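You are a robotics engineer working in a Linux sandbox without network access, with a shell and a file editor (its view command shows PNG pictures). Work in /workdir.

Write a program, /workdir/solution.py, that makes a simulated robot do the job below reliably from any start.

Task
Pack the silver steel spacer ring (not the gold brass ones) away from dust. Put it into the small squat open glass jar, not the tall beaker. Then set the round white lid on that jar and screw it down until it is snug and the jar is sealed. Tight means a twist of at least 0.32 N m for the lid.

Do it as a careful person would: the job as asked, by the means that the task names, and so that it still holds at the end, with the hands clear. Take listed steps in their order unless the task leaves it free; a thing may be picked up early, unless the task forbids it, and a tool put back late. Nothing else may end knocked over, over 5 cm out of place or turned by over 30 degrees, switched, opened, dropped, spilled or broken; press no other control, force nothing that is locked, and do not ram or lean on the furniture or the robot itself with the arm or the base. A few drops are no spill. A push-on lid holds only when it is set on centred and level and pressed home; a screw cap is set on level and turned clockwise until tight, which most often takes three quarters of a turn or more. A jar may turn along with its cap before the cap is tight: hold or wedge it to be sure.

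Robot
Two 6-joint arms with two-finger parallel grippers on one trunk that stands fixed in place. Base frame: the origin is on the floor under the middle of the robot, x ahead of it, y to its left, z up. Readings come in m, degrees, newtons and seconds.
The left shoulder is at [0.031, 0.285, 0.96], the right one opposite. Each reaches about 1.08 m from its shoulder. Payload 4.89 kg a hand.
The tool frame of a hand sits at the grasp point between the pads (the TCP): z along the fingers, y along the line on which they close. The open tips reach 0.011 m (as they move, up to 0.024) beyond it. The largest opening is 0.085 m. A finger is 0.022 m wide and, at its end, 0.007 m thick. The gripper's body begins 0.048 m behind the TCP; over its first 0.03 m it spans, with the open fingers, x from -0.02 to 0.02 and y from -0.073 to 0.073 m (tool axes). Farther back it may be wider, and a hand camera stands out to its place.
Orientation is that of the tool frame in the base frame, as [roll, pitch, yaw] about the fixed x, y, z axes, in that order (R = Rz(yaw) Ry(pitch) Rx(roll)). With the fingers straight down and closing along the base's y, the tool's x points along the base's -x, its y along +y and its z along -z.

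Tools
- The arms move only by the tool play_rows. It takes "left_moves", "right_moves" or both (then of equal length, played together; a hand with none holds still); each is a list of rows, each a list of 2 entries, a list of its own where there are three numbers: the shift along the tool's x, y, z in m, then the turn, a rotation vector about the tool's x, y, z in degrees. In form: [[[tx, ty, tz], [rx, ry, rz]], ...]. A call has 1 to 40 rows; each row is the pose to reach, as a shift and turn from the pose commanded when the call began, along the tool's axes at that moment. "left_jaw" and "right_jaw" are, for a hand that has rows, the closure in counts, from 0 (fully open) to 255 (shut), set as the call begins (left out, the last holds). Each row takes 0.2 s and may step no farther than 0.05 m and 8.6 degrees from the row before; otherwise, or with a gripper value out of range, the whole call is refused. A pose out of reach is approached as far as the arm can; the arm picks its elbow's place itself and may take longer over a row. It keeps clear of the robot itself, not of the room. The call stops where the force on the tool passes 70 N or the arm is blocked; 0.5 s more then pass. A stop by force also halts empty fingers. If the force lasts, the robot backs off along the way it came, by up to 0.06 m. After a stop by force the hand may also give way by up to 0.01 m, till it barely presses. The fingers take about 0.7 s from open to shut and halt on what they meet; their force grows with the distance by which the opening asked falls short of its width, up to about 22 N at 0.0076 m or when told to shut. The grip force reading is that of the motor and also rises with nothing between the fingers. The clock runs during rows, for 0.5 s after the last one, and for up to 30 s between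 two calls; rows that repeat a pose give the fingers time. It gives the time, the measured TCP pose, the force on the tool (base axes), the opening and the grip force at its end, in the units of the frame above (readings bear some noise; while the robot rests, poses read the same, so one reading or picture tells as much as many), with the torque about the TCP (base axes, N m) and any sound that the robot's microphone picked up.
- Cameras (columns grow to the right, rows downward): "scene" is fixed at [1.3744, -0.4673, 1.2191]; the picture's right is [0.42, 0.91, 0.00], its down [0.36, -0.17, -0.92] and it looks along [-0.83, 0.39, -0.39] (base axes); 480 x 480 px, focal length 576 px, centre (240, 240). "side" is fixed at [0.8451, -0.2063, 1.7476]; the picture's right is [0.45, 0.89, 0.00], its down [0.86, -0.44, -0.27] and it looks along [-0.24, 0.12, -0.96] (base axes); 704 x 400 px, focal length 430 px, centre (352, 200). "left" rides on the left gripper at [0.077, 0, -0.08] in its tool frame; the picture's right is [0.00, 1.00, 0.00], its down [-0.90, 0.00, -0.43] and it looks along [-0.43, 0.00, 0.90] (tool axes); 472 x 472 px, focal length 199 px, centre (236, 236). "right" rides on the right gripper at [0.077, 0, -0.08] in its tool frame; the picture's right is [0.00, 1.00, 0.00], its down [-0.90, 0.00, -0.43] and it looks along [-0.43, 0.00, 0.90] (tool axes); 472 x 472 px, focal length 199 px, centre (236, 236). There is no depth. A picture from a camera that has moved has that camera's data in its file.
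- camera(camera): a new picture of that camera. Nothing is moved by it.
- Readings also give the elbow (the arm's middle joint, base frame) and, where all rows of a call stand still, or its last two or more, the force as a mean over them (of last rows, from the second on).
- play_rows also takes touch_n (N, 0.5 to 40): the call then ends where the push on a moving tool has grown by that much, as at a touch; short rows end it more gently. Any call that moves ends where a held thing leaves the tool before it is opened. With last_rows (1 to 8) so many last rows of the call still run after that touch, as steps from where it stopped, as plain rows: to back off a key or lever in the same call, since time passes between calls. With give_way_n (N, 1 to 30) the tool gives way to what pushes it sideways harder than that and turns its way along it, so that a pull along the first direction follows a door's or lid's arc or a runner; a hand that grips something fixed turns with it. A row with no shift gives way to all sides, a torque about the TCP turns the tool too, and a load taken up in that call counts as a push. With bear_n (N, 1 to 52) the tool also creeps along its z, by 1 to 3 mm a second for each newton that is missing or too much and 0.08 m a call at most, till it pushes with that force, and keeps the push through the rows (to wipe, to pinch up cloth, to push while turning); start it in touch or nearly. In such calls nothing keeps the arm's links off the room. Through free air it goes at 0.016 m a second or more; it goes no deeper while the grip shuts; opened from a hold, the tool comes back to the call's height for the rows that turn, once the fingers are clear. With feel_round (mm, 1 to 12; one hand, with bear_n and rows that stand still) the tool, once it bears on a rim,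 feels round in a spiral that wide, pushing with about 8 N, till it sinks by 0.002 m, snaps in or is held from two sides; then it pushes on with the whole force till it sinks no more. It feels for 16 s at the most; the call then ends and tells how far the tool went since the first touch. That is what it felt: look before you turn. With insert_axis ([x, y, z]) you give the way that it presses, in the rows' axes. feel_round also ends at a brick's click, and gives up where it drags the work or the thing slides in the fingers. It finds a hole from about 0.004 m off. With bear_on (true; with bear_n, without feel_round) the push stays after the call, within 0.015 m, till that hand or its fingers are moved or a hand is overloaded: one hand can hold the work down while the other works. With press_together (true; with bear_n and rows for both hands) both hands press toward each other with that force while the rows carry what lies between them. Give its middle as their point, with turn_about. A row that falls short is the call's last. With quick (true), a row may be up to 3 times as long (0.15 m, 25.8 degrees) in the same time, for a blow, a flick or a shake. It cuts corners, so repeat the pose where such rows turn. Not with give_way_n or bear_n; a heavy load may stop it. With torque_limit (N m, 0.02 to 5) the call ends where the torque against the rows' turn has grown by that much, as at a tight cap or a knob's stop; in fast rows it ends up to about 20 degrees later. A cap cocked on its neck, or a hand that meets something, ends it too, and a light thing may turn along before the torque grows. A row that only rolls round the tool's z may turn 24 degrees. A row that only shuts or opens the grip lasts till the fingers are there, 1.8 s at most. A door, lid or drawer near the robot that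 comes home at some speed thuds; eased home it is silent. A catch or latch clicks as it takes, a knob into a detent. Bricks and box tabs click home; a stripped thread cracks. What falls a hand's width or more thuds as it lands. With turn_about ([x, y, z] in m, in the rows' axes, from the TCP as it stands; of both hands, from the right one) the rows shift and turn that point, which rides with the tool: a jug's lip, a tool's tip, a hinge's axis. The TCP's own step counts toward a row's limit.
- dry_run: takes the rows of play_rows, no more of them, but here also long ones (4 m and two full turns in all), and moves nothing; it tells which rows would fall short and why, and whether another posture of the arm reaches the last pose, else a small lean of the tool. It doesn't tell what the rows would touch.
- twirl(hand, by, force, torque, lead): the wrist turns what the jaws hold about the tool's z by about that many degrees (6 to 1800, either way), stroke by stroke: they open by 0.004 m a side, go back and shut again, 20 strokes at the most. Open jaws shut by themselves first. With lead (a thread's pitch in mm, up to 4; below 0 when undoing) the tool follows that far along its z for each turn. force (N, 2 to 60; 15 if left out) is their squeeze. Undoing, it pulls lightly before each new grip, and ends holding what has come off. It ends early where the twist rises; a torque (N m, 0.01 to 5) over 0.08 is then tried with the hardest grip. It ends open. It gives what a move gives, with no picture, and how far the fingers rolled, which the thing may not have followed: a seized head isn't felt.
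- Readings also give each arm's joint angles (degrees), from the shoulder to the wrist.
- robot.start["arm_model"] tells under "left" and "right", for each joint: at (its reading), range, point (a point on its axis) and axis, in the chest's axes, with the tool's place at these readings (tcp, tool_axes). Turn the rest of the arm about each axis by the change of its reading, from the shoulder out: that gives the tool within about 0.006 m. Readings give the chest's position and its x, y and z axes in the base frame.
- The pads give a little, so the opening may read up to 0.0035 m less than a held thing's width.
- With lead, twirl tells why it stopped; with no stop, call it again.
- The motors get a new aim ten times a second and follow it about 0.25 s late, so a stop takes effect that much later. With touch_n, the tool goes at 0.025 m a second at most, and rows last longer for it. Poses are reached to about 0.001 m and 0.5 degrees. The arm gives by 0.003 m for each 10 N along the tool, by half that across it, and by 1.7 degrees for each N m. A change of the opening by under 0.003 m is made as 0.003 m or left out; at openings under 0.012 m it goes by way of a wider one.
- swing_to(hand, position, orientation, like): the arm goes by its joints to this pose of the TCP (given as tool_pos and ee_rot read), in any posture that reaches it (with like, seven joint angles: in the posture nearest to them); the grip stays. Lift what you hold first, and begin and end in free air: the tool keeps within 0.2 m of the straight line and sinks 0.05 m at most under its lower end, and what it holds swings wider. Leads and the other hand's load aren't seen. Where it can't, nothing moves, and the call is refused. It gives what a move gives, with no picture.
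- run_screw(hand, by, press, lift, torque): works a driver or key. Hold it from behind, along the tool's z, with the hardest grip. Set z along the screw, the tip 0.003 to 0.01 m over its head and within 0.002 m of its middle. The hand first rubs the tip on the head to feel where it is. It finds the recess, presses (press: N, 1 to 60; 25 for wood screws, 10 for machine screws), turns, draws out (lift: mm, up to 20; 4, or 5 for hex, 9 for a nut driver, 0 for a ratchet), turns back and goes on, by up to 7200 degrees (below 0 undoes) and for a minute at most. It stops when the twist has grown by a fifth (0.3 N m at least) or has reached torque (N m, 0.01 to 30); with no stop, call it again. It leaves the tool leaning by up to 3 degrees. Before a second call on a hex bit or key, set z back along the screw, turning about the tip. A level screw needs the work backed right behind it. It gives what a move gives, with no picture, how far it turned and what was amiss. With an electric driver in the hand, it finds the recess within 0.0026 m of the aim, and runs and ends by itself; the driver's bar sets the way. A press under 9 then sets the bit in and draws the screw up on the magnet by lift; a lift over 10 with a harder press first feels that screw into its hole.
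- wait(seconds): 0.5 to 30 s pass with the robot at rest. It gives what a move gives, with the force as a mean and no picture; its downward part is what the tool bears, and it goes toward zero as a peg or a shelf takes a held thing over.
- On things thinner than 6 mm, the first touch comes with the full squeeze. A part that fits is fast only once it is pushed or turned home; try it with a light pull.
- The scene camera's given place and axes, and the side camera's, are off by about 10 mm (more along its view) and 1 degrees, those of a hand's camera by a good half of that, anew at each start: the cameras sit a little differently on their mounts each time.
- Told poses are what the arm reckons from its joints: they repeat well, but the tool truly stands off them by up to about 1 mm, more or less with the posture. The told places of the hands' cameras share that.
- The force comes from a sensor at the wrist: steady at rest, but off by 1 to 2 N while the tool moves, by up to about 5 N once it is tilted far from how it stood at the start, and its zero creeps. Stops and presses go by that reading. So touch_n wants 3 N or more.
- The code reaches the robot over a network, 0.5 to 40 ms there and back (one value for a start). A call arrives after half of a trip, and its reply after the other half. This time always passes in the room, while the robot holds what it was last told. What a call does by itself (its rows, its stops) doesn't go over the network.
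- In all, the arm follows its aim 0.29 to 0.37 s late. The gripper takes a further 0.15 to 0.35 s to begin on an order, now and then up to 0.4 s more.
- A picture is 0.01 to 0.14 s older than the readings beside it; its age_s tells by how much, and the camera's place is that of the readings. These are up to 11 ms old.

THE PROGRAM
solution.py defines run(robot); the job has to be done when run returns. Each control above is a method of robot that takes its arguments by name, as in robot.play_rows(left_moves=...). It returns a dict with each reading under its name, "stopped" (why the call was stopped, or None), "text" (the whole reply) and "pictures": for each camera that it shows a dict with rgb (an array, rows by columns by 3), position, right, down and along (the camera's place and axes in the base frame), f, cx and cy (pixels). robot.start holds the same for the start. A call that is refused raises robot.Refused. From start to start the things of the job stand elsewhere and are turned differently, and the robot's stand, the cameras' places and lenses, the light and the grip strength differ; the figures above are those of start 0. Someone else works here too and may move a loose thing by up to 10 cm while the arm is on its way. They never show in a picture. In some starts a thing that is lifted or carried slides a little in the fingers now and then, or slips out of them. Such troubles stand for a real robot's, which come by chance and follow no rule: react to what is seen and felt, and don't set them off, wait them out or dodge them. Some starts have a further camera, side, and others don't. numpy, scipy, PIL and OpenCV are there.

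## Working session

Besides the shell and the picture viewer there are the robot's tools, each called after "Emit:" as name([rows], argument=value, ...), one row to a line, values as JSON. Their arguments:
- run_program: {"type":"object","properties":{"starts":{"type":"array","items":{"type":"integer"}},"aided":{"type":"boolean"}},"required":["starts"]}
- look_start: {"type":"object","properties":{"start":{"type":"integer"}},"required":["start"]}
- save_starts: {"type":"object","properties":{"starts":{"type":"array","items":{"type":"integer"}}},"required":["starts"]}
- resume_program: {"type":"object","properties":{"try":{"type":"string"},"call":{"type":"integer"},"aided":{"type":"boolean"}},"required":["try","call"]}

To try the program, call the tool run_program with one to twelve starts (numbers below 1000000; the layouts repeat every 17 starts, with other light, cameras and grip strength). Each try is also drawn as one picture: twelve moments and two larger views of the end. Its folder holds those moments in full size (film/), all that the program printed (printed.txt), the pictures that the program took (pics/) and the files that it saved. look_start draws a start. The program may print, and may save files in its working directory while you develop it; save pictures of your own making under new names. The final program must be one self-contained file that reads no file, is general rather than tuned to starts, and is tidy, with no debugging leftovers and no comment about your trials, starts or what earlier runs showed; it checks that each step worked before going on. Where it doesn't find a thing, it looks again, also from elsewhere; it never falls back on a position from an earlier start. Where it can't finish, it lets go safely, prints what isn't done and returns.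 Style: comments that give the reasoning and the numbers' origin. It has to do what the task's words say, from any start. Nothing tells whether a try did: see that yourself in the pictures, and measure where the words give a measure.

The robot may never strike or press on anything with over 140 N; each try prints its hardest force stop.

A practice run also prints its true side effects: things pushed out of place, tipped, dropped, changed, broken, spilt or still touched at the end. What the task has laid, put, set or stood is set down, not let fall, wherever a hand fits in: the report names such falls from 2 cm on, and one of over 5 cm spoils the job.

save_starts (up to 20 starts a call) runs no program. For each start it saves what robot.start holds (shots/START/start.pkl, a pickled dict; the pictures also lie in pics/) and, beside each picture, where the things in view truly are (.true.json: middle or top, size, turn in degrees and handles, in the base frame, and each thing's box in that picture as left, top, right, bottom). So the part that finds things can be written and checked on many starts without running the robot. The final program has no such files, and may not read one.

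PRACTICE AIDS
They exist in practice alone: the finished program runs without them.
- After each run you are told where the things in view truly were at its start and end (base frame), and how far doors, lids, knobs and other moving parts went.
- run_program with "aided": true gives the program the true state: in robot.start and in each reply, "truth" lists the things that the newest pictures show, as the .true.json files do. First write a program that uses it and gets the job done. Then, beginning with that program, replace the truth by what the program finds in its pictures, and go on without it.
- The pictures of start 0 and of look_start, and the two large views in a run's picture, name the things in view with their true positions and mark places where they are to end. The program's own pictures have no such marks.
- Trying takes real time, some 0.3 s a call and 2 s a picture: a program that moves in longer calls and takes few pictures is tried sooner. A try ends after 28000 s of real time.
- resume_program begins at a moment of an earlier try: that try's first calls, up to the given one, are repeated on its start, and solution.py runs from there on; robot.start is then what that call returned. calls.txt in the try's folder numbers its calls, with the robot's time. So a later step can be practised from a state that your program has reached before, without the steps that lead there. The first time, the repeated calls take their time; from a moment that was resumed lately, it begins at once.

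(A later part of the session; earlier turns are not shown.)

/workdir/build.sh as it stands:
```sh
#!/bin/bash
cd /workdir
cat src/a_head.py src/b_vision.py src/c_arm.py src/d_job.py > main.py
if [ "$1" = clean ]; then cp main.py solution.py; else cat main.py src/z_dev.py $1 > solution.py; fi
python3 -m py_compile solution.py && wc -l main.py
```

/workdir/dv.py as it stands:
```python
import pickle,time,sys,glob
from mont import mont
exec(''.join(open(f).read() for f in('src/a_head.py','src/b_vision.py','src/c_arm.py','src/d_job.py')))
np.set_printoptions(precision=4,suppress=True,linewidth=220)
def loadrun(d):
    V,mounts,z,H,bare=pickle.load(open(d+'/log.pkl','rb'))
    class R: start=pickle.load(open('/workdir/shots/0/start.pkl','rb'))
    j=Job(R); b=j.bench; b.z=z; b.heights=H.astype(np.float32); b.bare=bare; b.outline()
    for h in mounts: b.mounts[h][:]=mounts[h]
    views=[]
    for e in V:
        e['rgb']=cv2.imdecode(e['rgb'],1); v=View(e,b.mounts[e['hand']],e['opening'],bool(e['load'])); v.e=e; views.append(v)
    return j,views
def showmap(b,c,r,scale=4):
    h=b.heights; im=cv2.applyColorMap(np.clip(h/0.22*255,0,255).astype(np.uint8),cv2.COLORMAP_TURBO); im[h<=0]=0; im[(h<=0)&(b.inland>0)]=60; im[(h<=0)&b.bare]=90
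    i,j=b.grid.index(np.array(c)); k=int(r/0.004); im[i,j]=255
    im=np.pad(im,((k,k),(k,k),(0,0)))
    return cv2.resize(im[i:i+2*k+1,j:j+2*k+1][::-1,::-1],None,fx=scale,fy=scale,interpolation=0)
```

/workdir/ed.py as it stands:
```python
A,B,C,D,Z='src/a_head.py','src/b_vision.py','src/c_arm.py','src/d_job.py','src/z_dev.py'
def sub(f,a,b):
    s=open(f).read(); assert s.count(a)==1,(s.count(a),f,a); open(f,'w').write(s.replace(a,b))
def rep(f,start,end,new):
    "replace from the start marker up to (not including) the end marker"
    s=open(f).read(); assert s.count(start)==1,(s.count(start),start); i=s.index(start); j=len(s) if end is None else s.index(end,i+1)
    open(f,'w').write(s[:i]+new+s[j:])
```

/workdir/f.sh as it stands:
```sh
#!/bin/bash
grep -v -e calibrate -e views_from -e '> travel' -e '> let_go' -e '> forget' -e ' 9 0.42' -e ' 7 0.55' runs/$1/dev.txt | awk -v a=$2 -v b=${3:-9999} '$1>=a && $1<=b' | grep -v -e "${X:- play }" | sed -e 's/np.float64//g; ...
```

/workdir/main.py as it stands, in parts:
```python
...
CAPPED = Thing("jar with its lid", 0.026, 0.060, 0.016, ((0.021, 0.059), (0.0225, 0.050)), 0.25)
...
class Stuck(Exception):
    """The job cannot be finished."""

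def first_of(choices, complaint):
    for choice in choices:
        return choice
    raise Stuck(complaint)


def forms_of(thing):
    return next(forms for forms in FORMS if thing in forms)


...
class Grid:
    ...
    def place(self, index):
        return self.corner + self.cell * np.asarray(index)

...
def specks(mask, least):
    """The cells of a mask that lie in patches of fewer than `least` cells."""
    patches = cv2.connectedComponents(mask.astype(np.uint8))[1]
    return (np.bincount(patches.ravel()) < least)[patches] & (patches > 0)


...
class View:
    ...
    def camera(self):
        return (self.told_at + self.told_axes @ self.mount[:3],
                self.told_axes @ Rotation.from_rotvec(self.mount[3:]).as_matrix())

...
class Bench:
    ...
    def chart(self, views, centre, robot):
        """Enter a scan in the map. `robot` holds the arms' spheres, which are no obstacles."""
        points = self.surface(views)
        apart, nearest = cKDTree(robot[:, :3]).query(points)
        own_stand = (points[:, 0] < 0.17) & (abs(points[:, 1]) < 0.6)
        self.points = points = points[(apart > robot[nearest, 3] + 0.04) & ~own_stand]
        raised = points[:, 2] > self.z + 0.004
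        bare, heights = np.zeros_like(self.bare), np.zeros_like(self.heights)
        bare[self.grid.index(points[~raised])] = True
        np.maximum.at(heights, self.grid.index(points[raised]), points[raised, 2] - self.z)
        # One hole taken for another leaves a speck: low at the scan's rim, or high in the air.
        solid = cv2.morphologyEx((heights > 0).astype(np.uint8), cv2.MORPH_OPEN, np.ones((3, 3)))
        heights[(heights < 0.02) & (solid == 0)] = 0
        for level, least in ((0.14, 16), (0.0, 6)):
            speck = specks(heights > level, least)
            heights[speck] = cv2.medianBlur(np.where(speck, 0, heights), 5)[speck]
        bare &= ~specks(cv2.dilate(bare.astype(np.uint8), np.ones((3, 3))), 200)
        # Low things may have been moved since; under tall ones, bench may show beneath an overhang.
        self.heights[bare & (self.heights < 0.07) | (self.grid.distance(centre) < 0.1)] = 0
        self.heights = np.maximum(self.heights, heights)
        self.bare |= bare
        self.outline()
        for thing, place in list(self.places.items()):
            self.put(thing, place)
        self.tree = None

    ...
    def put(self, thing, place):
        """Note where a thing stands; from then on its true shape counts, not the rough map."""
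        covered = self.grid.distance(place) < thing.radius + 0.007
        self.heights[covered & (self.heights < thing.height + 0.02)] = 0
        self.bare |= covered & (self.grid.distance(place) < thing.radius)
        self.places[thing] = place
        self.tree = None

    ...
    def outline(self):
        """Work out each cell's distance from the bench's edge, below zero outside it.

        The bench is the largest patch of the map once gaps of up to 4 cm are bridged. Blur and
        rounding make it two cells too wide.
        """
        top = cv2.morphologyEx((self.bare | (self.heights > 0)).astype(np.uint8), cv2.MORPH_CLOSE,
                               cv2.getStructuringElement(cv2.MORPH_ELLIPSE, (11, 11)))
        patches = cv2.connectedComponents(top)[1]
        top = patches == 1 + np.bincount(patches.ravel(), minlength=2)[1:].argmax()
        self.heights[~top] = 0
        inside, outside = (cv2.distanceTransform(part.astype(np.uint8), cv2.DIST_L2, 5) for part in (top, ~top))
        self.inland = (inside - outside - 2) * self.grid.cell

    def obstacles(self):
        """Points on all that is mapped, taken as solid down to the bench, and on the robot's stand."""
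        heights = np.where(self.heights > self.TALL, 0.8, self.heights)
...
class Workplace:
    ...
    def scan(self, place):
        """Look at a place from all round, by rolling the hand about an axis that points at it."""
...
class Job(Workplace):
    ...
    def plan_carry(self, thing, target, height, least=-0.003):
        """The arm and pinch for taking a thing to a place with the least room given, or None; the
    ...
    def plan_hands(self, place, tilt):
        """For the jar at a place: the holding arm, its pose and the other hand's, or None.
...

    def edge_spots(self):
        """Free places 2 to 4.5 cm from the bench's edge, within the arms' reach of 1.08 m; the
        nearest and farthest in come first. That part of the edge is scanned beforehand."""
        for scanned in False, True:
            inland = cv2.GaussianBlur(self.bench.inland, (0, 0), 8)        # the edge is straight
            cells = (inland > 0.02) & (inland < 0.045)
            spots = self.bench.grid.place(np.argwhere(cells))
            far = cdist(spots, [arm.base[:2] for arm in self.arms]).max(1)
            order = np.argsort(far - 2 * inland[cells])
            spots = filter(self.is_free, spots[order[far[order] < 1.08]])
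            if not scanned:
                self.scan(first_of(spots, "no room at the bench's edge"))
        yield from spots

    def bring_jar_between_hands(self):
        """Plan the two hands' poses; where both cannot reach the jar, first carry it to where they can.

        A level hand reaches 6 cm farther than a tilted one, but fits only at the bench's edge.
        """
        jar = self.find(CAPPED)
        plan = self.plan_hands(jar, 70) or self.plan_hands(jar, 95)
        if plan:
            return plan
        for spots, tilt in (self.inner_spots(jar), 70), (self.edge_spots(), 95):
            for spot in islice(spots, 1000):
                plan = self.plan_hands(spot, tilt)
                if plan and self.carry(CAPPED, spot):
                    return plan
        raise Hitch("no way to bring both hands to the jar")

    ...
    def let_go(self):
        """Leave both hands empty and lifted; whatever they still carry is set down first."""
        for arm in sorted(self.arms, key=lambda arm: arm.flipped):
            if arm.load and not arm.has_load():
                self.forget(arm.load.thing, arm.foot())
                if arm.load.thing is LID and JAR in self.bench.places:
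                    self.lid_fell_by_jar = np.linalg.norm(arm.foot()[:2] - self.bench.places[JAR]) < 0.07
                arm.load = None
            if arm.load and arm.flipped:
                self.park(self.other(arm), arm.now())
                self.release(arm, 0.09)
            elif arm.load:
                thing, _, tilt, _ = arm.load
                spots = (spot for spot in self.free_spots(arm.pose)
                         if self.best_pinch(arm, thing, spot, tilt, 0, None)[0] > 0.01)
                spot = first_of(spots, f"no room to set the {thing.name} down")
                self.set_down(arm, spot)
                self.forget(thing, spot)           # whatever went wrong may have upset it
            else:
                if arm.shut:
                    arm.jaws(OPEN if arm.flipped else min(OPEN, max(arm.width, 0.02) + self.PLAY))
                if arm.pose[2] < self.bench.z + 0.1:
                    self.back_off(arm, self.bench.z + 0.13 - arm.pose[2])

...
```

```bash
cd /workdir; ./f.sh 033_start76 300 | tail -22; ls runs/033_start76; grep -h CARRY runs/033_*/dev.txt | awk '{m=0; for(i=4;i<=NF;i++) if($i+0>m) m=$i+0; print $3,m}' | sort | uniq -c | sort -k2,2 -k3,3n | awk '{printf "%s:%s×%s ",$2,$3,$1}'
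```

```text
 347.6 > scan [0.7229 0.692 ]
 380.2 see lid 9 0.01 [0.70 ERR 0.5 -0.5]
 380.2 = plan_carry left [ 0.7215 0.6925 0.7852 56.3836 0.  0. ] 0.0154
 380.2 > grasp left lid [ 0.7215 0.6925 0.7852 56.3836 0. 0. ]
 399.1 see lid 1 0.008 [0.59 ERR -0.5 0.1]
 401.1 = sight lid [ 0.721  0.6928 0.7852 56.3836 0.  0. ] cer [0.594 0.591 0.769] y-73 t0 jar [0.594 0.59 0.786] y158 t0 lid [0.721 0.693 0.766] y-45
 407.3 = feel_down -5.829401555390579e-05
 412.5 CARRY lid 2 2 2 2 2 2 2
 417.8 INHAND lid [-0.7 -0.4 0.5] tilt 0
 417.8 see jar 1 0.008 [0.77 ERR 0.0 0.0]
 417.8 CARRY lid 3 5 6 6 6 6 6
 423.2 = sight jar [ 0.5939 0.5895 0.8314 36.5851 0.  0. ] cer [0.594 0.591 0.769] y-73 t0 jar [0.594 0.59 0.786] y158 t0 lid [0.594 0.59 0.833] y-64 
 426.5 wait [0.0 0.5 0.7] [0.3 -0.4 -0.3]
 426.5 = weigh -0.7
 430.5 = feel_down 4.17059844460832e-05
 434.6 = feel_down 9.999999999998899e-05
 434.6 = seat True
 434.6 > release left 0.06
 437.9 > seal
 437.9 ! bring_jar_between_hands Stuck"no room at the benchs edge"
 437.9 ! seal Stuck"no room at the benchs edge"
 442.9 END cer [0.595 0.591 0.769] y-73 t0 jar [0.594 0.59 0.786] y158 t0 lid [0.594 0.59 0.813] y-64 t0 real 948.0411067008972
calls.txt
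dev.txt
film
film.png
log.pkl
pics
printed.txt
solution.py
state2_call183.pkl
state3_call228.pkl
jar:2×6 jar:3×2 lid:2×1 lid:3×7 lid:6×8 lid:10×2 lid:15×2 steel:2×4 steel:3×1 steel:5×2 steel:6×4 steel:7×5 steel:10×3 steel:12×2 steel:14×2 
```

```bash
cd /workdir; cat > t36.py <<'E'
from dv import *
ims=[]
for d in('033_start76','032_start59'):
    j,V=loadrun('runs/'+d); b=j.bench
    m=showmap(b,(0.6,0.3),0.6,2)
    for a in j.arms:
        p=a.base[:2]; cv2.circle(m,(int((0.9-p[1])/0.002),int((1.2-p[0])/0.002)),int(1.08/0.002),(255,255,255),1)
    ims.append(m)
cv2.imwrite('v/a.png',np.hstack(ims))
E
python3 t36.py; grep -e '> scan' -e bring_jar -e '> carry' runs/032_start59/dev.txt runs/033_start76/dev.txt | cut -c1-200; head -3 runs/033_start76/dev.txt | cut -c1-120
```

```text
runs/032_start59/dev.txt:  85.4 > scan [0.5921 0.5897]
runs/032_start59/dev.txt: 115.7 > scan [0.9591 0.6308]
runs/032_start59/dev.txt: 198.0 > scan [0.5923 0.5894]
runs/032_start59/dev.txt: 222.3 > scan [0.8519 0.6198]
runs/032_start59/dev.txt: 285.3 > scan [0.5923 0.5894]
runs/032_start59/dev.txt: 309.4 > scan [0.8542 0.565 ]
runs/032_start59/dev.txt: 341.5 > scan [0.9264 0.5682]
runs/032_start59/dev.txt: 429.1 > scan [0.5927 0.5898]
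runs/032_start59/dev.txt: 453.0 > scan [0.7186 0.6926]
runs/032_start59/dev.txt: 548.6 > scan [0.748 0.412]
runs/032_start59/dev.txt: 573.1 > carry jar with its lid [0.784 0.38 ]
runs/032_start59/dev.txt: 624.2 = bring_jar_between_hands ('right', (array([  0.7722,   0.3708,   0.7805, 217.8545,   0.    ,  95.    ]), array([   0.784 ,    0.38  ,    0.8321, -119.1455,    0.    , 
runs/032_start59/dev.txt: 807.9 = bring_jar_between_hands ('right', (array([  0.7715,   0.3711,   0.7805, 217.8917,   0.    ,  95.    ]), array([   0.7833,    0.3803,    0.8321, -119.1083,    0.    , 
runs/032_start59/dev.txt: 811.8 > scan [0.7833 0.3803]
runs/032_start59/dev.txt: 850.7 > scan [0.88 0.28]
runs/032_start59/dev.txt: 882.3 > carry jar with its lid [0.844 0.32 ]
runs/032_start59/dev.txt: 917.4 ! bring_jar_between_hands Hitch('the left arm stopped short (stopped in row 7 (left hand): the held thing left the tool; the commanded pose is now the measured one)')
runs/032_start59/dev.txt: 920.4 > scan [0.844  0.3203]
runs/032_start59/dev.txt: 944.5 = bring_jar_between_hands ('right', (array([  0.8341,   0.3095,   0.7805, 223.3014,   0.    ,  95.    ]), array([  0.8449,   0.3197,   0.8321, -89.6986,   0.    ,   0. 
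runs/032_start59/dev.txt:1033.4 > carry jar with its lid [0.5923 0.5894]
runs/032_start59/dev.txt:1082.8 > scan [0.7447 0.4264]
runs/032_start59/dev.txt:1107.9 > carry jar with its lid [0.5923 0.5894]
runs/033_start76/dev.txt:  84.5 > scan [0.5972 0.5894]
runs/033_start76/dev.txt: 114.7 > scan [0.9585 0.6321]
runs/033_start76/dev.txt: 209.6 > scan [0.5943 0.5893]
runs/033_start76/dev.txt: 235.3 > scan [0.8306 0.6159]
runs/033_start76/dev.txt: 322.4 > scan [0.5945 0.5896]
runs/033_start76/dev.txt: 347.6 > scan [0.7229 0.692 ]
runs/033_start76/dev.txt: 437.9 ! bring_jar_between_hands Stuck("no room at the bench's edge")
   1.6     play l 1 {'left_jaw': 0} [0.3873 0.4758 1.0935] [-180.0, 0.0, -179.9] F [-0.3, -0.1, 0.0] Tz 0.0 w 0.0853 0.0
   1.6 > views_from left
   6.2 = guess_level 0.7537179895363535 cpu 0.2
```

View /workdir/v/a.png

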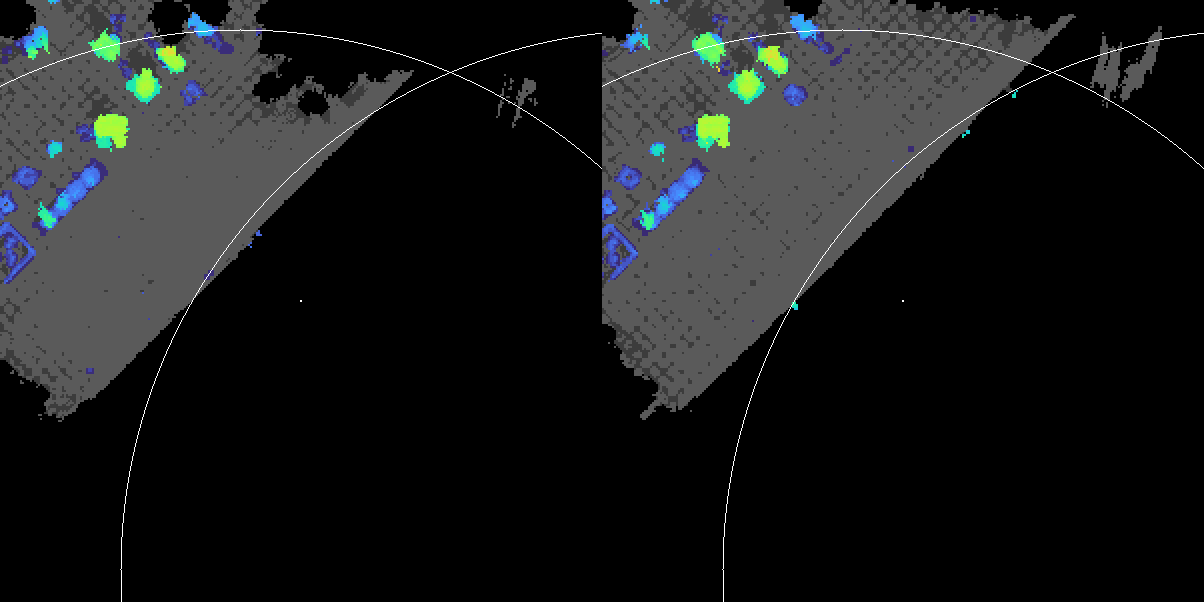

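```bash
cd /workdir; grep -H CARRY runs/033_*/dev.txt | awk '{m=0; for(i=5;i<=NF;i++) if($i+0>m) m=$i+0; if(m>8) print}' | sed 's/runs.033_//;s/.dev.txt://' | cut -c1-170; echo; for d in runs/03[0-3]_* runs/029_*; do grep -H 'held thing left' $d/dev.txt | grep ' play ' | sed 's/runs.//;s/.dev.txt://;s/play//' | awk '{s=$0; sub(/.*\} \[ ?/,"",s); split(s,a,/[] ]+/); printf "%s t%s z%.0f; ", $1,$2,(a[3]-0.785)*100}'; done
```

```text
start64 318.9   CARRY steel spacer 2 2 2 2 2 2 2 2 2 2 2 3 3 3 5 7 8 10 10 12
start64 324.1   CARRY steel spacer 12 12 12
start64 472.9   CARRY lid 2 4 6 7 7 7 9 11 13 13 15
start64 476.4   CARRY lid 15 15
start71 183.3   CARRY steel spacer 2 2 2 2 2 2 4 6 7 7 8 8 10
start76 195.9   CARRY steel spacer 4 6 8 10 10 10 10 10 8 6 4 3 2 3 3 3 3 3 3 5
start79 421.9   CARRY lid 2 2 2 2 2 2 2 2 2 2 3 5 7 7 7 8 8 10
start80 349.2   CARRY steel spacer 2 2 2 2 2 2 2 2 2 2 2 2 2 2 2 2 2 2 2 2 4 6 7 7 8 8 10
start81 320.0   CARRY steel spacer 2 2 2 2 2 2 2 2 2 2 2 4 6 7 8 10 12 12 14
start81 327.8   CARRY steel spacer 14 14
start81 455.4   CARRY lid 2 3 5 7 7 7 7 7 8 8 10

030_start43 t306.5 z2; 032_start58 t200.3 z6; 032_start58 t368.4 z7; 032_start59 t196.5 z10; 032_start59 t718.9 z6; 032_start59 t917.4 z3; 032_start591079.4 tl z3; 032_start60 t356.2 z2; 032_start60 t471.0 z2; 032_start60 t586.9 z2; 033_start64 t666.5 z3; 033_start67 t187.5 z7; 033_start76 t206.5 z6; 033_start81 t202.3 z2; 029_start37 t210.6 z11; 029_start39 t618.9 z11; 029_start39 t777.5 z6; 029_start43 t214.8 z2; 029_start44 t399.8 z2; 029_start56 t749.5 z2; 029_start56 t855.0 z2; 029_start56 t957.4 z2; 
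```

```bash
cd /workdir; python3 - <<'E'
from ed import *
sub(B,"""        own_stand = (points[:, 0] < 0.17) & (abs(points[:, 1]) < 0.6)
""","""        # The long straight edges of the robot's stand also match at levels nearer to the camera.
        own_stand = (points[:, 0] < 0.17 + 0.4 * (points[:, 2] - self.z)) & (abs(points[:, 1]) < 0.6)
""")
sub(B,"for level, least in ((0.14, 16), (0.0, 6)):","for level, least in ((self.TALL, 16), (0.14, 16), (0.0, 6)):")
sub(B,"""        self.heights[~top] = 0
        inside, outside = (cv2.distanceTransform(part.astype(np.uint8), cv2.DIST_L2, 5) for part in (top, ~top))
        self.inland = (inside - outside - 2) * self.grid.cell
""","""        inside, outside = (cv2.distanceTransform(part.astype(np.uint8), cv2.DIST_L2, 5) for part in (top, ~top))
        self.inland = (inside - outside - 2) * self.grid.cell
        # The straight edge matches itself at any level; the smallest real thing covers 30 cells.
        self.heights[~top | specks(self.heights > 0, 25) & (self.inland < 0.015)] = 0
""")
rep(D,"    def edge_spots(self):","    def bring_jar_between_hands",'''    def edge_spots(self):
        """Free places 2 to 4.5 cm from the bench's edge, within the arms' reach of 1.08 m; the
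        nearest and farthest in come first. That part of the edge is scanned beforehand."""
        for scanned in False, True:
            inland = cv2.GaussianBlur(self.bench.inland, (0, 0), 8)        # the edge is straight
            cells = (inland > 0.02) & (inland < 0.045)
            spots = self.bench.grid.place(np.argwhere(cells))
            far = cdist(spots, [arm.base[:2] for arm in self.arms]).max(1)
            order = np.argsort(far - 2 * inland[cells])
            if not scanned:
                self.scan(spots[order[0]])
        yield from filter(self.is_free, spots[order[far[order] < 1.08]])

''')
rep(A,"def first_of(","def forms_of","")
sub(D,"""                spot = first_of(spots, f"no room to set the {thing.name} down")
""","""                spot = next(spots, None)
                if spot is None:
                    raise Stuck(f"no room to set the {thing.name} down")
""")
E
X=zzz W=220 ./f.sh 033_start64 440 480;  X=zzz W=220 ./f.sh 033_start81 300 330; cat t30.py | head -20
```

```text
 446.9 play r 31 {} [ 0.4809 -0.4211 1.0907] [-179.7 0.2 -179.8] F [0.2 0.6 -0.7] Tz 0.01 w 0.0847 0.0 
 455.3 play l 38 {} [ 0.9429 -0.0184 0.8831] [-180.0 20.0 162.6] F [1.3 -1.5 0.0] Tz 0.03 w 0.0552 0.0 
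 456.2 play l 1 {} [ 0.9441 -0.0181 0.8823] [-180.0 20.0 162.6] F [1.7 -1.3 -0.4] Tz 0.02 w 0.0552 0.1 
 456.2 see lid 1 0.008 [0.77 ERR -0.3 0.2]
 458.1 play l 5 {} [ 0.9189 -0.0108 0.8828] [-180.0 20.0 162.6] F [0.8 -1.5 -1.0] Tz 0.02 w 0.0552 0.1 
 458.1 = sight lid [ 0.947  -0.019  0.7874 -17.2979 0.  -20. ] cer [0.946 0.084 0.769] y-164 t0 jar [0.946 0.084 0.786] y105 t0 lid [ 0.95 -0.02 0.766] y-90 t0
 462.9 play l 20 {touch_n: 5} [ 0.9475 -0.0184 0.8019] [-180.0 20.0 163.1] F [0.8 -0.5 -0.2] Tz 0.0 w 0.0552 0.0 
 464.8 play l 6 {touch_n: 5} [ 0.9468 -0.0193 0.7877] [-180.0 20.1 162.6] F [1.1 -0.7 -1.0] Tz 0.02 w 0.0552 0.1 
 467.6 play l 14 {touch_n: 4} [ 0.9468 -0.0193 0.7822] [-180.0 20.0 162.6] F [2.1 -0.5 0.2] Tz -0.04 w 0.0552 0.2 ["row 11 left hand: TOUCH
 467.6 = feel_down -0.00024123811935472528
 469.1 play l 4 {} [ 0.9468 -0.0185 0.7872] [180.0 20.1 162.6] F [1.7 -1.1 -1.5] Tz 0.0 w 0.0552 0.1 
 471.1 play l 1 {left_jaw: 255} [ 0.9468 -0.0185 0.7872] [180.0 20.1 162.6] F [1.8 -1.1 -1.2] Tz 0.0 w 0.0436 40.1 
 472.9 play l 5 {} [ 0.9457 -0.0182 0.8071] [180.0 20.1 162.6] F [0.9 -0.7 -1.9] Tz -0.04 w 0.0436 41.1 
 472.9 CARRY lid 2 4 6 7 7 7 9 11 13 13 15
 476.4 play l 13 {} [0.9389 0.1217 0.9421] [-179.9 20.0 98.6] F [0.4 -0.3 -1.0] Tz -0.03 w 0.0436 39.4 
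 476.4 INHAND lid [ 0.5 -0.3 -1. ] tilt 1
 476.4 see jar 1 0.008 [0.58 ERR -0.4 0.5]
 476.4 CARRY lid 15 15
 478.1 play l 4 {} [0.9408 0.1216 0.9431] [-179.9 20.0 98.1] F [0.8 -0.3 -1.3] Tz -0.04 w 0.0436 39.9 
 478.1 = sight jar [ 0.945  0.0879 0.8339 -81.7479 0.  -20.1 ] cer [0.946 0.084 0.769] y-164 t0 jar [0.946 0.084 0.786] y105 t0 lid [0.941 0.119 0.923] y-159 t1
 303.1 play l 38 {} [ 0.8206 -0.1848 0.967 ] [180.0 20.3 150.5] F [-0.9 -0.4 1.0] Tz 0.06 w 0.036 0.0 
 304.9 play l 6 {} [ 0.8316 -0.1933 0.8638] [179.8 19.8 150.5] F [-1.2 -0.6 1.0] Tz 0.08 w 0.036 0.1 
 307.1 play l 8 {touch_n: 6} [ 0.8358 -0.197 0.8386] [-180.0 20.2 150.0] F [-1.2 -0.1 1.4] Tz 0.07 w 0.036 0.0 
 307.1 see steel spacer 1 0.008 [0.90 ERR -1.2 -0.7]
 308.9 play l 5 {} [ 0.8131 -0.1843 0.8384] [-180.0 20.2 150.5] F [-0.8 -0.2 0.3] Tz 0.05 w 0.036 0.1 
 308.9 = sight steel spacer [ 0.8243 -0.1908 0.7887 -29.5718 0.  -20. ] cer [ 0.828 -0.192 0.765] y-158 t0 jar [0.946 0.084 0.786] y105 t0 lid [ 0.95 -0.02 0.766] y-90 t0
 311.5 play l 10 {touch_n: 5} [ 0.8242 -0.1908 0.8042] [-179.7 19.6 150.6] F [-1.3 -0.4 1.2] Tz 0.07 w 0.036 0.1 
 313.3 play l 6 {touch_n: 5} [ 0.8246 -0.191 0.7903] [-180.0 20.3 150.5] F [-1.1 -0.1 1.2] Tz 0.07 w 0.036 0.1 
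 315.7 play l 14 {touch_n: 4} [ 0.8246 -0.1911 0.7854] [179.9 19.8 150.5] F [-0.5 -0.4 1.7] Tz 0.07 w 0.0364 0.2 ["row 9 left hand: TOUCH
 315.7 = feel_down 0.00031878807690799427
 316.9 play l 3 {} [ 0.824 -0.1904 0.7888] [-180.0 20.3 150.6] F [-0.7 -0.7 0.3] Tz 0.08 w 0.036 0.2 
 318.3 play l 1 {left_jaw: 255} [ 0.824 -0.1904 0.7887] [-180.0 20.3 150.6] F [-0.8 -0.8 0.9] Tz 0.08 w 0.0248 27.6 
 320.0 play l 5 {} [ 0.8232 -0.1895 0.8083] [180.0 20.2 150.6] F [-1.0 -0.5 0.3] Tz 0.06 w 0.0248 27.6 
 320.0 CARRY steel spacer 2 2 2 2 2 2 2 2 2 2 2 4 6 7 8 10 12 12 14
 323.1 play l 12 {} [ 0.8858 -0.0283 0.8091] [179.8 20.2 122.8] F [-1.1 0.0 0.2] Tz 0.09 w 0.0248 28.4 
 325.2 play l 7 {touch_n: 6} [ 0.8921 -0.0094 0.8128] [-179.8 20.3 119.5] F [-0.7 -0.2 0.2] Tz 0.07 w 0.0248 28.7 
 327.8 play l 10 {} [0.9403 0.116 0.9319] [-179.9 20.4 98.3] F [-0.9 0.9 0.0] Tz 0.06 w 0.0248 27.7 
 327.8 INHAND steel spacer [0.5 0.2 0.7] tilt 0
 327.8 see jar 1 0.008 [0.57 ERR -0.5 -0.6]
 327.8 CARRY steel spacer 14 14
 329.4 play l 4 {} [0.9416 0.1168 0.9323] [-179.9 20.4 98.3] F [-0.7 0.6 0.1] Tz 0.05 w 0.0248 27.7 
 329.4 = sight jar [ 0.9449 0.0876 0.8384 -81.8197 0.  -20.3 ] cer [0.942 0.112 0.909] y150 t0 jar [0.946 0.084 0.786] y105 t0 lid [ 0.95 -0.02 0.766] y-90 t0
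from dv import *
import re
T={0:((.814,-.4),(.73,.132),(.9,-.07)),1:((.81,.083),(.895,.172),(.95,-.02)),2:((.752,-.091),(.801,.032),(.9,.03)),3:((.802,-.276),(.924,-.121),(.95,-.02)),4:((.78,-.084),(.81,.025),(.95,-.02)),5:((.588,-.1),(.246,.15),(.4,.13)),6:((.969,-.378),(.807,.077),(.95,-.07)),7:((.795,-.254),(.815,.098),(.95,-.07)),8:((.961,.631),(.594,.59),(.721,.693)),9:((.907,-.165),(.791,.223),(.95,.03)),10:((.929,-.075),(.798,.199),(.9,.03)),11:((.908,-.154),(.983,.333),(.95,.03)),12:((.892,-.197),(.76,.183),(.9,.03)),13:((.829,-.194),(.946,.084),(.95,-.02)),14:((.771,-.244),(.745,.009),(.9,-.02)),15:((.855,-.22),(.762,-.023),(.9,.03)),16:((.826,.079),(.898,.129),(.9,.03))}
if __name__=='__main__':
  for d in sorted(glob.glob('runs/0*_start*')):
    try: V=pickle.load(open(d+'/log.pkl','rb'))[0]
    except Exception: continue
    if int(d[5:8])<10: continue
    last={}
    for e in V:
        for n,t in e.get('T',{}).items():
            c=np.array(t['centre'])
            if n in last and e.get('load') is None and 0.06<np.linalg.norm(c-last[n][0])<0.11 and abs(c[2]-last[n][0][2])<0.002 and not last[n][1] and np.linalg.norm(last[n][0][:2]-T[int(d.split('start')[1])%17][['steel spacer','crystal jar','lid'].index(n)])<0.004:
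                print(d[5:],n,last[n][0][:2],(c-last[n][0])[:2])
            last[n]=c,e.get('load') is not None
```

```bash
cd /workdir; ./build.sh; python3 -m pyflakes main.py 2>/dev/null; awk 'length>120' main.py | wc -l; awk 'length>110' main.py | wc -l; python3 - <<'E'
from dv import *
j,V=loadrun('runs/033_start76'); j.scan=lambda p:print('scan',p); j.bench.put(CAPPED,np.array([.594,.59]))
n=0
for s in j.edge_spots():
    p=j.plan_hands(s,95); n+=1
    if p: print(n,s,j.plan_carry(CAPPED,s,0) is not None); break
print(n)
E
```

```text
1568 main.py
0
21
scan [0.768 0.428]
1 [0.748 0.412] True
1
```

Emit:
run_program(starts=[85,86,87,88,89,90,91,92,93,94,107,110], aided=true)

```text
start 85: the program ran to its end; ended at 676 s after 324 calls; force stops 0; side effects: none; picture: runs/034_start85/film.png
truly, at the start (base frame, m): steel spacer middle [0.814, -0.4, 0.765], turned 159.0 degrees; crystal jar middle [0.73, 0.132, 0.786], turned -114.0 degrees
truly, at the end (base frame, m): steel spacer middle [0.73, 0.134, 0.769], turned 43.0 degrees; crystal jar middle [0.731, 0.133, 0.786], turned -114.0 degrees
truly, parts that move: waveplate lever turns from 0 (shut) to 46 (open) degrees: -0 at the start, -0 to -0 on the way, -0 at the end; upper mirror knob turns from 0 (shut) to 120 (open) degrees: 0 at the start, 0 to 0 on the way, 0 at the end; lower mirror knob turns from 0 (shut) to 120 (open) degrees: 0 at the start, 0 to 0 on the way, 0 at the end; filter wheel turns from 0 (shut) to 270 (open) degrees: 0 at the start, 0 to 0 on the way, 0 at the end; beam shutter slides from 0 (shut) to 25 (open) mm: 0 at the start, 0 to 0 on the way, 0 at the end
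Once more: the right arm stopped short (stopped in row 27 (right hand): the held thing left the tool; the commanded pose is now the measured one)
Once more: the right arm stopped short (stopped in row 6 (right hand): the held thing left the tool; the commanded pose is now the measured one)
The spacer is in the jar; the lid was turned 263 degrees, to 0.52 N m.

start 86: the program ran to its end; ended at 473 s after 228 calls; force stops 0; side effects: none; picture: runs/034_start86/film.png
truly, at the start (base frame, m): steel spacer middle [0.81, 0.083, 0.765], turned 175.0 degrees; crystal jar middle [0.895, 0.172, 0.786], turned -150.0 degrees
truly, at the end (base frame, m): steel spacer middle [0.896, 0.171, 0.769], turned 59.0 degrees; crystal jar middle [0.897, 0.172, 0.786], turned -159.0 degrees
truly, parts that move: upper mirror knob turns from 0 (shut) to 120 (open) degrees: 0 at the start, 0 to 0 on the way, 0 at the end; lower mirror knob turns from 0 (shut) to 120 (open) degrees: 0 at the start, 0 to 0 on the way, 0 at the end
The spacer is in the jar; the lid was turned 271 degrees, to 0.53 N m.

start 87: the program ran to its end; ended at 512 s after 253 calls; force stops 0; side effects: none; picture: runs/034_start87/film.png
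truly, at the start (base frame, m): steel spacer middle [0.752, -0.091, 0.765], turned 114.0 degrees; crystal jar middle [0.801, 0.032, 0.786], turned 120.0 degrees
truly, at the end (base frame, m): steel spacer middle [0.801, 0.034, 0.769], turned 18.0 degrees; crystal jar middle [0.801, 0.033, 0.786], turned 122.0 degrees
truly, parts that move: upper mirror knob turns from 0 (shut) to 120 (open) degrees: 0 at the start, 0 to 0 on the way, 0 at the end; lower mirror knob turns from 0 (shut) to 120 (open) degrees: 0 at the start, 0 to 0 on the way, 0 at the end; waveplate lever turns from 0 (shut) to 46 (open) degrees: -0 at the start, -0 to -0 on the way, -0 at the end; curing box drawer slides from 0 (shut) to 135 (open) mm: 0 at the start, 0 to 0 on the way, 0 at the end; pump button slides from 0 (shut) to 4 (open) mm: -0 at the start, -0 to -0 on the way, -0 at the end
The spacer is in the jar; the lid was turned 262 degrees, to 0.49 N m.

start 88: the program ran to its end; ended at 634 s after 310 calls; force stops 0; side effects: none; picture: runs/034_start88/film.png
truly, at the start (base frame, m): steel spacer middle [0.802, -0.276, 0.765], turned 43.0 degrees; crystal jar middle [0.924, -0.121, 0.786], turned 81.0 degrees
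truly, at the end (base frame, m): steel spacer middle [0.923, -0.12, 0.769], turned -4.0 degrees; crystal jar middle [0.923, -0.121, 0.786], turned 77.0 degrees
truly, parts that move: upper mirror knob turns from 0 (shut) to 120 (open) degrees: 0 at the start, 0 to 0 on the way, 0 at the end; lower mirror knob turns from 0 (shut) to 120 (open) degrees: 0 at the start, 0 to 0 on the way, 0 at the end; waveplate lever turns from 0 (shut) to 46 (open) degrees: -0 at the start, -0 to -0 on the way, -0 at the end; filter wheel turns from 0 (shut) to 270 (open) degrees: 0 at the start, 0 to 0 on the way, 0 at the end
Once more: the jaws missed the steel spacer
The spacer is in the jar; the lid was turned 266 degrees, to 0.51 N m.

start 89: the program ran to its end; ended at 477 s after 213 calls; force stops 0; side effects: none; picture: runs/034_start89/film.png
truly, at the start (base frame, m): steel spacer middle [0.78, -0.084, 0.765], turned -83.0 degrees; crystal jar middle [0.81, 0.025, 0.786], turned 100.0 degrees
truly, at the end (base frame, m): steel spacer middle [0.81, 0.027, 0.769], turned 144.0 degrees; crystal jar middle [0.811, 0.025, 0.786], turned 103.0 degrees
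truly, parts that move: upper mirror knob turns from 0 (shut) to 120 (open) degrees: 0 at the start, 0 to 0 on the way, 0 at the end; lower mirror knob turns from 0 (shut) to 120 (open) degrees: 0 at the start, 0 to 0 on the way, 0 at the end
The spacer is in the jar; the lid was turned 257 degrees, to 0.49 N m.

start 90: the program ran to its end; ended at 683 s after 320 calls; force stops 0; side effects: none; picture: runs/034_start90/film.png
truly, at the start (base frame, m): steel spacer middle [0.588, -0.1, 0.765], turned -19.0 degrees; crystal jar middle [0.246, 0.15, 0.786], turned 131.0 degrees; lid middle [0.535, 0.585, 0.943], turned -90.0 degrees; waveplate lever middle [0.564, -0.229, 0.854], turned to -0.0 degrees (shut 0.0, open 46.0); deionised water bottle middle [0.535, 0.585, 0.854], turned -90.0 degrees; upper mirror knob middle [0.517, -0.032, 0.862], turned to 0.0 degrees (shut 0.0, open 120.0); lab beaker middle [0.535, 0.49, 0.807], turned -90.0 degrees; sensor dust cap middle [0.771, -0.051, 0.845], turned -90.0 degrees; lower mirror knob middle [0.541, -0.008, 0.828], turned to 0.0 degrees (shut 0.0, open 120.0); vent valve knob middle [0.732, 0.49, 0.819], turned to 0.0 degrees (shut 0.0, open 90.0); acrylic cleaner dish middle [0.621, 0.463, 0.772], turned -90.0 degrees; degreased brass spacer middle [0.62, 0.625, 0.767], turned -90.0 degrees; pump line valve knob middle [0.732, 0.415, 0.819], turned to 0.0 degrees (shut 0.0, open 90.0); cured mirror middle [0.483, -0.2, 0.768], turned -98.0 degrees; medium optical post middle [0.6, 0.07, 0.79], turned -90.0 degrees; greasy brass spacer middle [0.68, 0.62, 0.767], turned -90.0 degrees
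truly, at the end (base frame, m): steel spacer middle [0.245, 0.149, 0.769], turned 100.0 degrees; crystal jar middle [0.247, 0.15, 0.786], turned 128.0 degrees; beam shutter middle [0.56, -0.492, 0.865], slid to 0.0 (shut 0.0, open 0.025); filter wheel middle [0.584, -0.418, 0.845], turned to 0.0 degrees (shut 0.0, open 270.0); lab beaker middle [0.535, 0.49, 0.807], turned -90.0 degrees; deionised water bottle middle [0.535, 0.585, 0.854], turned -90.0 degrees; waveplate lever middle [0.564, -0.229, 0.854], turned to -0.0 degrees (shut 0.0, open 46.0); thumbscrew middle [0.508, 0.333, 0.775], turned -90.0 degrees; hex key middle [0.485, -0.34, 0.762], turned -90.0 degrees; thumbscrew middle [0.532, 0.31, 0.775], turned -90.0 degrees; thumbscrew middle [0.508, 0.287, 0.775], turned -90.0 degrees; screw tray middle [0.52, 0.3, 0.771], turned -90.0 degrees; beam block on its post middle [0.72, -0.41, 0.825], turned 0.0 degrees; wiping sponge middle [0.61, 0.335, 0.776]; acrylic cleaner dish middle [0.621, 0.463, 0.772], turned -90.0 degrees; red filter on its post middle [0.72, -0.485, 0.822], turned 0.0 degrees
truly, parts that move: waveplate lever turns from 0 (shut) to 46 (open) degrees: -0 at the start, -0 to -0 on the way, -0 at the end; upper mirror knob turns from 0 (shut) to 120 (open) degrees: 0 at the start, 0 to 0 on the way, 0 at the end; lower mirror knob turns from 0 (shut) to 120 (open) degrees: 0 at the start, 0 to 0 on the way, 0 at the end; vent valve knob turns from 0 (shut) to 90 (open) degrees: 0 at the start, 0 to 0 on the way, 0 at the end; pump line valve knob turns from 0 (shut) to 90 (open) degrees: 0 at the start, 0 to 0 on the way, 0 at the end; meter power button slides from 0 (shut) to 4 (open) mm: -0 at the start, -0 to -0 on the way, -0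 at the end; meter hold button slides from 0 (shut) to 4 (open) mm: -0 at the start, -0 to -0 on the way, -0 at the end; filter wheel turns from 0 (shut) to 270 (open) degrees: 0 at the start, 0 to 0 on the way, 0 at the end
Once more: the jaws missed the steel spacer
The spacer is in the jar; the lid was turned 266 degrees, to 0.51 N m.

start 91: the program ran to its end; ended at 464 s after 213 calls; force stops 0; side effects: none; picture: runs/034_start91/film.png
truly, at the start (base frame, m): steel spacer middle [0.969, -0.378, 0.765], turned 160.0 degrees; crystal jar middle [0.807, 0.077, 0.786], turned -142.0 degrees
truly, at the end (base frame, m): steel spacer middle [0.808, 0.079, 0.769], turned 113.0 degrees; crystal jar middle [0.808, 0.078, 0.786], turned -141.0 degrees
truly, parts that move: upper mirror knob turns from 0 (shut) to 120 (open) degrees: 0 at the start, 0 to 0 on the way, 0 at the end; lower mirror knob turns from 0 (shut) to 120 (open) degrees: 0 at the start, 0 to 0 on the way, 0 at the end; waveplate lever turns from 0 (shut) to 46 (open) degrees: -0 at the start, -0 to -0 on the way, -0 at the end; filter wheel turns from 0 (shut) to 270 (open) degrees: 0 at the start, 0 to 0 on the way, 0 at the end; beam shutter slides from 0 (shut) to 25 (open) mm: 0 at the start, 0 to 0 on the way, 0 at the end
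The spacer is in the jar; the lid was turned 262 degrees, to 0.53 N m.

start 92: the program ran to its end; ended at 1024 s after 475 calls; force stops 0; side effects: none; picture: runs/034_start92/film.png
truly, at the start (base frame, m): steel spacer middle [0.795, -0.254, 0.765], turned -78.0 degrees; crystal jar middle [0.815, 0.098, 0.786], turned 19.0 degrees
truly, at the end (base frame, m): steel spacer middle [0.817, 0.097, 0.769], turned -110.0 degrees; crystal jar middle [0.816, 0.097, 0.786], turned 19.0 degrees
truly, parts that move: upper mirror knob turns from 0 (shut) to 120 (open) degrees: 0 at the start, 0 to 0 on the way, 0 at the end; lower mirror knob turns from 0 (shut) to 120 (open) degrees: 0 at the start, 0 to 0 on the way, 0 at the end; waveplate lever turns from 0 (shut) to 46 (open) degrees: -0 at the start, -0 to -0 on the way, -0 at the end
Once more: the right arm stopped short (stopped in row 8 (right hand): the held thing left the tool; the commanded pose is now the measured one)
Once more: the jaws missed the steel spacer
Once more: the right arm stopped short (stopped in row 5 (right hand): the held thing left the tool; the commanded pose is now the measured one)
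Once more: the right arm stopped short (stopped in row 8 (right hand): the held thing left the tool; the commanded pose is now the measured one)
The spacer is in the jar; the lid was turned 261 degrees, to 0.49 N m.

start 93: the program ran to its end; ended at 570 s after 273 calls; force stops 0; side effects: none; picture: runs/034_start93/film.png
truly, at the start (base frame, m): steel spacer middle [0.961, 0.632, 0.765], turned -15.0 degrees; crystal jar middle [0.594, 0.59, 0.786], turned 158.0 degrees; lid middle [0.721, 0.693, 0.766], turned -45.0 degrees
truly, at the end (base frame, m): steel spacer middle [0.595, 0.591, 0.769], turned -60.0 degrees; crystal jar middle [0.594, 0.591, 0.786], turned 162.0 degrees; lid middle [0.594, 0.591, 0.81], turned 64.0 degrees
truly, parts that move: upper mirror knob turns from 0 (shut) to 120 (open) degrees: 0 at the start, 0 to 0 on the way, 0 at the end; lower mirror knob turns from 0 (shut) to 120 (open) degrees: 0 at the start, 0 to 0 on the way, 0 at the end; waveplate lever turns from 0 (shut) to 46 (open) degrees: -0 at the start, -0 to -0 on the way, -0 at the end; filter wheel turns from 0 (shut) to 270 (open) degrees: 0 at the start, 0 to 0 on the way, 0 at the end; beam shutter slides from 0 (shut) to 25 (open) mm: 0 at the start, 0 to 0 on the way, 0 at the end
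The spacer is in the jar; the lid was turned 266 degrees, to 0.56 N m.

start 94: the program ran to its end; ended at 628 s after 289 calls; force stops 0; side effects: none; picture: runs/034_start94/film.png
truly, at the start (base frame, m): steel spacer middle [0.907, -0.165, 0.765], turned 14.0 degrees; crystal jar middle [0.791, 0.223, 0.786], turned -9.0 degrees
truly, at the end (base frame, m): steel spacer middle [0.794, 0.218, 0.769], turned -23.0 degrees; crystal jar middle [0.791, 0.224, 0.786], turned -8.0 degrees
truly, parts that move: upper mirror knob turns from 0 (shut) to 120 (open) degrees: 0 at the start, 0 to 0 on the way, 0 at the end; lower mirror knob turns from 0 (shut) to 120 (open) degrees: 0 at the start, 0 to 0 on the way, 0 at the end; waveplate lever turns from 0 (shut) to 46 (open) degrees: -0 at the start, -0 to -0 on the way, -0 at the end
Once more: the right arm stopped short (stopped in row 13 (right hand): the held thing left the tool; the commanded pose is now the measured one)
The spacer is in the jar; the lid was turned 264 degrees, to 0.55 N m.

start 107: the program ran to its end; ended at 684 s after 336 calls; force stops 0; side effects: none; picture: runs/034_start107/film.png
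truly, at the start (base frame, m): steel spacer middle [0.588, -0.1, 0.765], turned -19.0 degrees; crystal jar middle [0.246, 0.15, 0.786], turned 131.0 degrees; lid middle [0.535, 0.585, 0.943], turned -90.0 degrees; upper mirror knob middle [0.517, -0.032, 0.862], turned to 0.0 degrees (shut 0.0, open 120.0); waveplate lever middle [0.564, -0.228, 0.854], turned to -0.0 degrees (shut 0.0, open 46.0); lower mirror knob middle [0.541, -0.008, 0.828], turned to 0.0 degrees (shut 0.0, open 120.0); lab beaker middle [0.535, 0.49, 0.807], turned -90.0 degrees; wiping sponge middle [0.61, 0.335, 0.776]; thumbscrew middle [0.508, 0.333, 0.775], turned -90.0 degrees; thumbscrew middle [0.532, 0.31, 0.775], turned -90.0 degrees; deionised water bottle middle [0.535, 0.585, 0.854], turned -90.0 degrees; pump line valve knob middle [0.732, 0.415, 0.819], turned to 0.0 degrees (shut 0.0, open 90.0); screw tray middle [0.52, 0.3, 0.771], turned -90.0 degrees; thumbscrew middle [0.508, 0.287, 0.775], turned -90.0 degrees; pump button middle [0.732, 0.345, 0.813], slid to -0.0 (shut 0.0, open 0.004); thumbscrew middle [0.532, 0.264, 0.775], turned -90.0 degrees
truly, at the end (base frame, m): steel spacer middle [0.246, 0.15, 0.769], turned -32.0 degrees; crystal jar middle [0.247, 0.15, 0.786], turned 129.0 degrees; lid middle [0.535, 0.585, 0.943], turned -90.0 degrees; beam shutter middle [0.56, -0.492, 0.865], slid to 0.0 (shut 0.0, open 0.025); filter wheel middle [0.584, -0.418, 0.845], turned to 0.0 degrees (shut 0.0, open 270.0); lab beaker middle [0.535, 0.49, 0.807], turned -90.0 degrees; deionised water bottle middle [0.535, 0.585, 0.854], turned -90.0 degrees; waveplate lever middle [0.564, -0.228, 0.854], turned to -0.0 degrees (shut 0.0, open 46.0); thumbscrew middle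 [0.508, 0.333, 0.775], turned -90.0 degrees; hex key middle [0.485, -0.34, 0.762], turned -90.0 degrees; thumbscrew middle [0.532, 0.31, 0.775], turned -90.0 degrees; thumbscrew middle [0.508, 0.287, 0.775], turned -90.0 degrees; screw tray middle [0.52, 0.3, 0.771], turned -90.0 degrees; wiping sponge middle [0.61, 0.335, 0.776]; beam block on its post middle [0.72, -0.41, 0.825], turned 0.0 degrees; acrylic cleaner dish middle [0.621, 0.463, 0.772], turned -90.0 degrees
truly, parts that move: upper mirror knob turns from 0 (shut) to 120 (open) degrees: 0 at the start, 0 to 0 on the way, 0 at the end; waveplate lever turns from 0 (shut) to 46 (open) degrees: -0 at the start, -0 to -0 on the way, -0 at the end; lower mirror knob turns from 0 (shut) to 120 (open) degrees: 0 at the start, 0 to 0 on the way, 0 at the end; pump line valve knob turns from 0 (shut) to 90 (open) degrees: 0 at the start, 0 to 0 on the way, 0 at the end; pump button slides from 0 (shut) to 4 (open) mm: -0 at the start, -0 to -0 on the way, -0 at the end; vent valve knob turns from 0 (shut) to 90 (open) degrees: 0 at the start, 0 to 0 on the way, 0 at the end; beam shutter slides from 0 (shut) to 25 (open) mm: 0 at the start, 0 to 0 on the way, 0 at the end; filter wheel turns from 0 (shut) to 270 (open) degrees: 0 at the start, 0 to 0 on the way, 0 at the end
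Once more: the jaws missed the steel spacer
The spacer is in the jar; the lid was turned 263 degrees, to 0.51 N m.

start 110: the program ran to its end; ended at 649 s after 315 calls; force stops 0; side effects: none; picture: runs/034_start110/film.png
truly, at the start (base frame, m): steel spacer middle [0.961, 0.631, 0.765], turned -15.0 degrees; crystal jar middle [0.594, 0.59, 0.786], turned 158.0 degrees; lid middle [0.721, 0.693, 0.766], turned -45.0 degrees
truly, at the end (base frame, m): steel spacer middle [0.595, 0.591, 0.769], turned -53.0 degrees; crystal jar middle [0.594, 0.59, 0.786], turned 156.0 degrees; lid middle [0.594, 0.59, 0.81], turned 58.0 degrees
truly, parts that move: upper mirror knob turns from 0 (shut) to 120 (open) degrees: 0 at the start, 0 to 0 on the way, 0 at the end; lower mirror knob turns from 0 (shut) to 120 (open) degrees: 0 at the start, 0 to 0 on the way, 0 at the end; waveplate lever turns from 0 (shut) to 46 (open) degrees: -0 at the start, -0 to -0 on the way, -0 at the end; filter wheel turns from 0 (shut) to 270 (open) degrees: 0 at the start, 0 to 0 on the way, 0 at the end; beam shutter slides from 0 (shut) to 25 (open) mm: 0 at the start, 0 to 0 on the way, 0 at the end
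Once more: the jaws missed the steel spacer
The spacer is in the jar; the lid was turned 262 degrees, to 0.48 N m.
```

```bash
cd /workdir; cp -r src src_034; for s in 88 90 92 107 110; do echo "== $s"; t=$(grep -m1 'grasp.*jaws missed' runs/034_start$s/dev.txt | awk '{print $1}'); grep -e '= sight steel' -e '> scan' -e 'see steel spacer 9 0.01' -e 'jaws missed' runs/034_start$s/dev.txt | awk -v t=$t '$1>t-16 && $1<t+70' | grep -v '! pack' | sed -e 's/np.float64//g;s/array//g;s/  */ /g' -e "s/[(',)]//g" | cut -c1-130; done; grep -h END runs/034_*/dev.txt | cut -c1-150
```

```text
== 88
 183.9 ! grasp Hitchthe jaws missed the steel spacer
 187.8 > scan [ 0.924 -0.1213]
 214.6 > scan [ 0.8015 -0.2763]
 247.4 > scan [ 0.7962 -0.3385]
== 90
 276.2 ! grasp Hitchthe jaws missed the steel spacer
 280.2 > scan [0.2462 0.1492]
 310.5 > scan [ 0.5873 -0.0995]
== 92
 309.5 ! grasp Hitchthe jaws missed the steel spacer
 313.5 > scan [0.8154 0.0971]
 345.4 > scan [ 0.7977 -0.1853]
== 107
 273.7 ! grasp Hitchthe jaws missed the steel spacer
 277.3 > scan [0.2472 0.15 ]
 303.3 > scan [ 0.5884 -0.1001]
 343.4 > scan [ 0.6197 -0.018 ]
== 110
 187.6 ! grasp Hitchthe jaws missed the steel spacer
 191.4 > scan [0.5944 0.5893]
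 216.2 > scan [0.9613 0.6307]
 252.3 see steel spacer 9 0.01 [0.71 ERR 0.5 -0.5]
 684.2 END cer [0.246 0.15  0.769] y-32 t0 jar [0.247 0.15  0.786] y129 t0 lid [0.247 0.15  0.81 ] y72 t0 real 1561.5492825508118 cpu 159.581881978
 648.6 END cer [0.595 0.591 0.769] y-53 t0 jar [0.594 0.59  0.786] y156 t0 lid [0.594 0.59  0.81 ] y58 t0 real 1434.4044544696808 cpu 124.179696316
 676.3 END cer [0.73  0.134 0.769] y43 t0 jar [0.731 0.133 0.786] y-114 t0 lid [0.731 0.133 0.81 ] y-62 t0 real 1521.2380168437958 cpu 138.335820061
 473.0 END cer [0.896 0.171 0.769] y59 t0 jar [0.897 0.172 0.786] y-159 t0 lid [0.897 0.172 0.81 ] y-67 t0 real 1084.7607908248901 cpu 83.564243036
 512.1 END cer [0.801 0.034 0.769] y18 t0 jar [0.801 0.033 0.786] y122 t0 lid [0.801 0.033 0.81 ] y28 t0 real 1104.3082325458527 cpu 82.801521156
 633.9 END cer [ 0.923 -0.12   0.769] y-4 t0 jar [ 0.923 -0.121  0.786] y77 t0 lid [ 0.923 -0.121  0.81 ] y64 t0 real 1463.5984191894531 cpu 125.64307
 477.2 END cer [0.81  0.027 0.769] y144 t0 jar [0.811 0.025 0.786] y103 t0 lid [0.811 0.025 0.81 ] y-20 t0 real 1022.0141086578369 cpu 84.552373173
 683.4 END cer [0.245 0.149 0.769] y100 t0 jar [0.247 0.15  0.786] y128 t0 lid [0.247 0.15  0.81 ] y30 t0 real 1493.7829768657684 cpu 142.742541451
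 463.7 END cer [0.808 0.079 0.769] y113 t0 jar [0.808 0.078 0.786] y-141 t0 lid [0.808 0.078 0.81 ] y-49 t0 real 1018.3044743537903 cpu 82.722033877
1024.2 END cer [0.817 0.097 0.769] y-110 t0 jar [0.816 0.097 0.786] y19 t0 lid [0.816 0.097 0.81 ] y21 t0 real 2142.614166736603 cpu 234.075309831
 569.8 END cer [0.595 0.591 0.769] y-60 t0 jar [0.594 0.591 0.786] y162 t0 lid [0.594 0.591 0.81 ] y64 t0 real 1206.315367937088 cpu 92.553096785
 628.0 END cer [0.794 0.218 0.769] y-23 t0 jar [0.791 0.224 0.786] y-8 t0 lid [0.791 0.224 0.81 ] y-58 t0 real 1446.2559072971344 cpu 128.392691108
```

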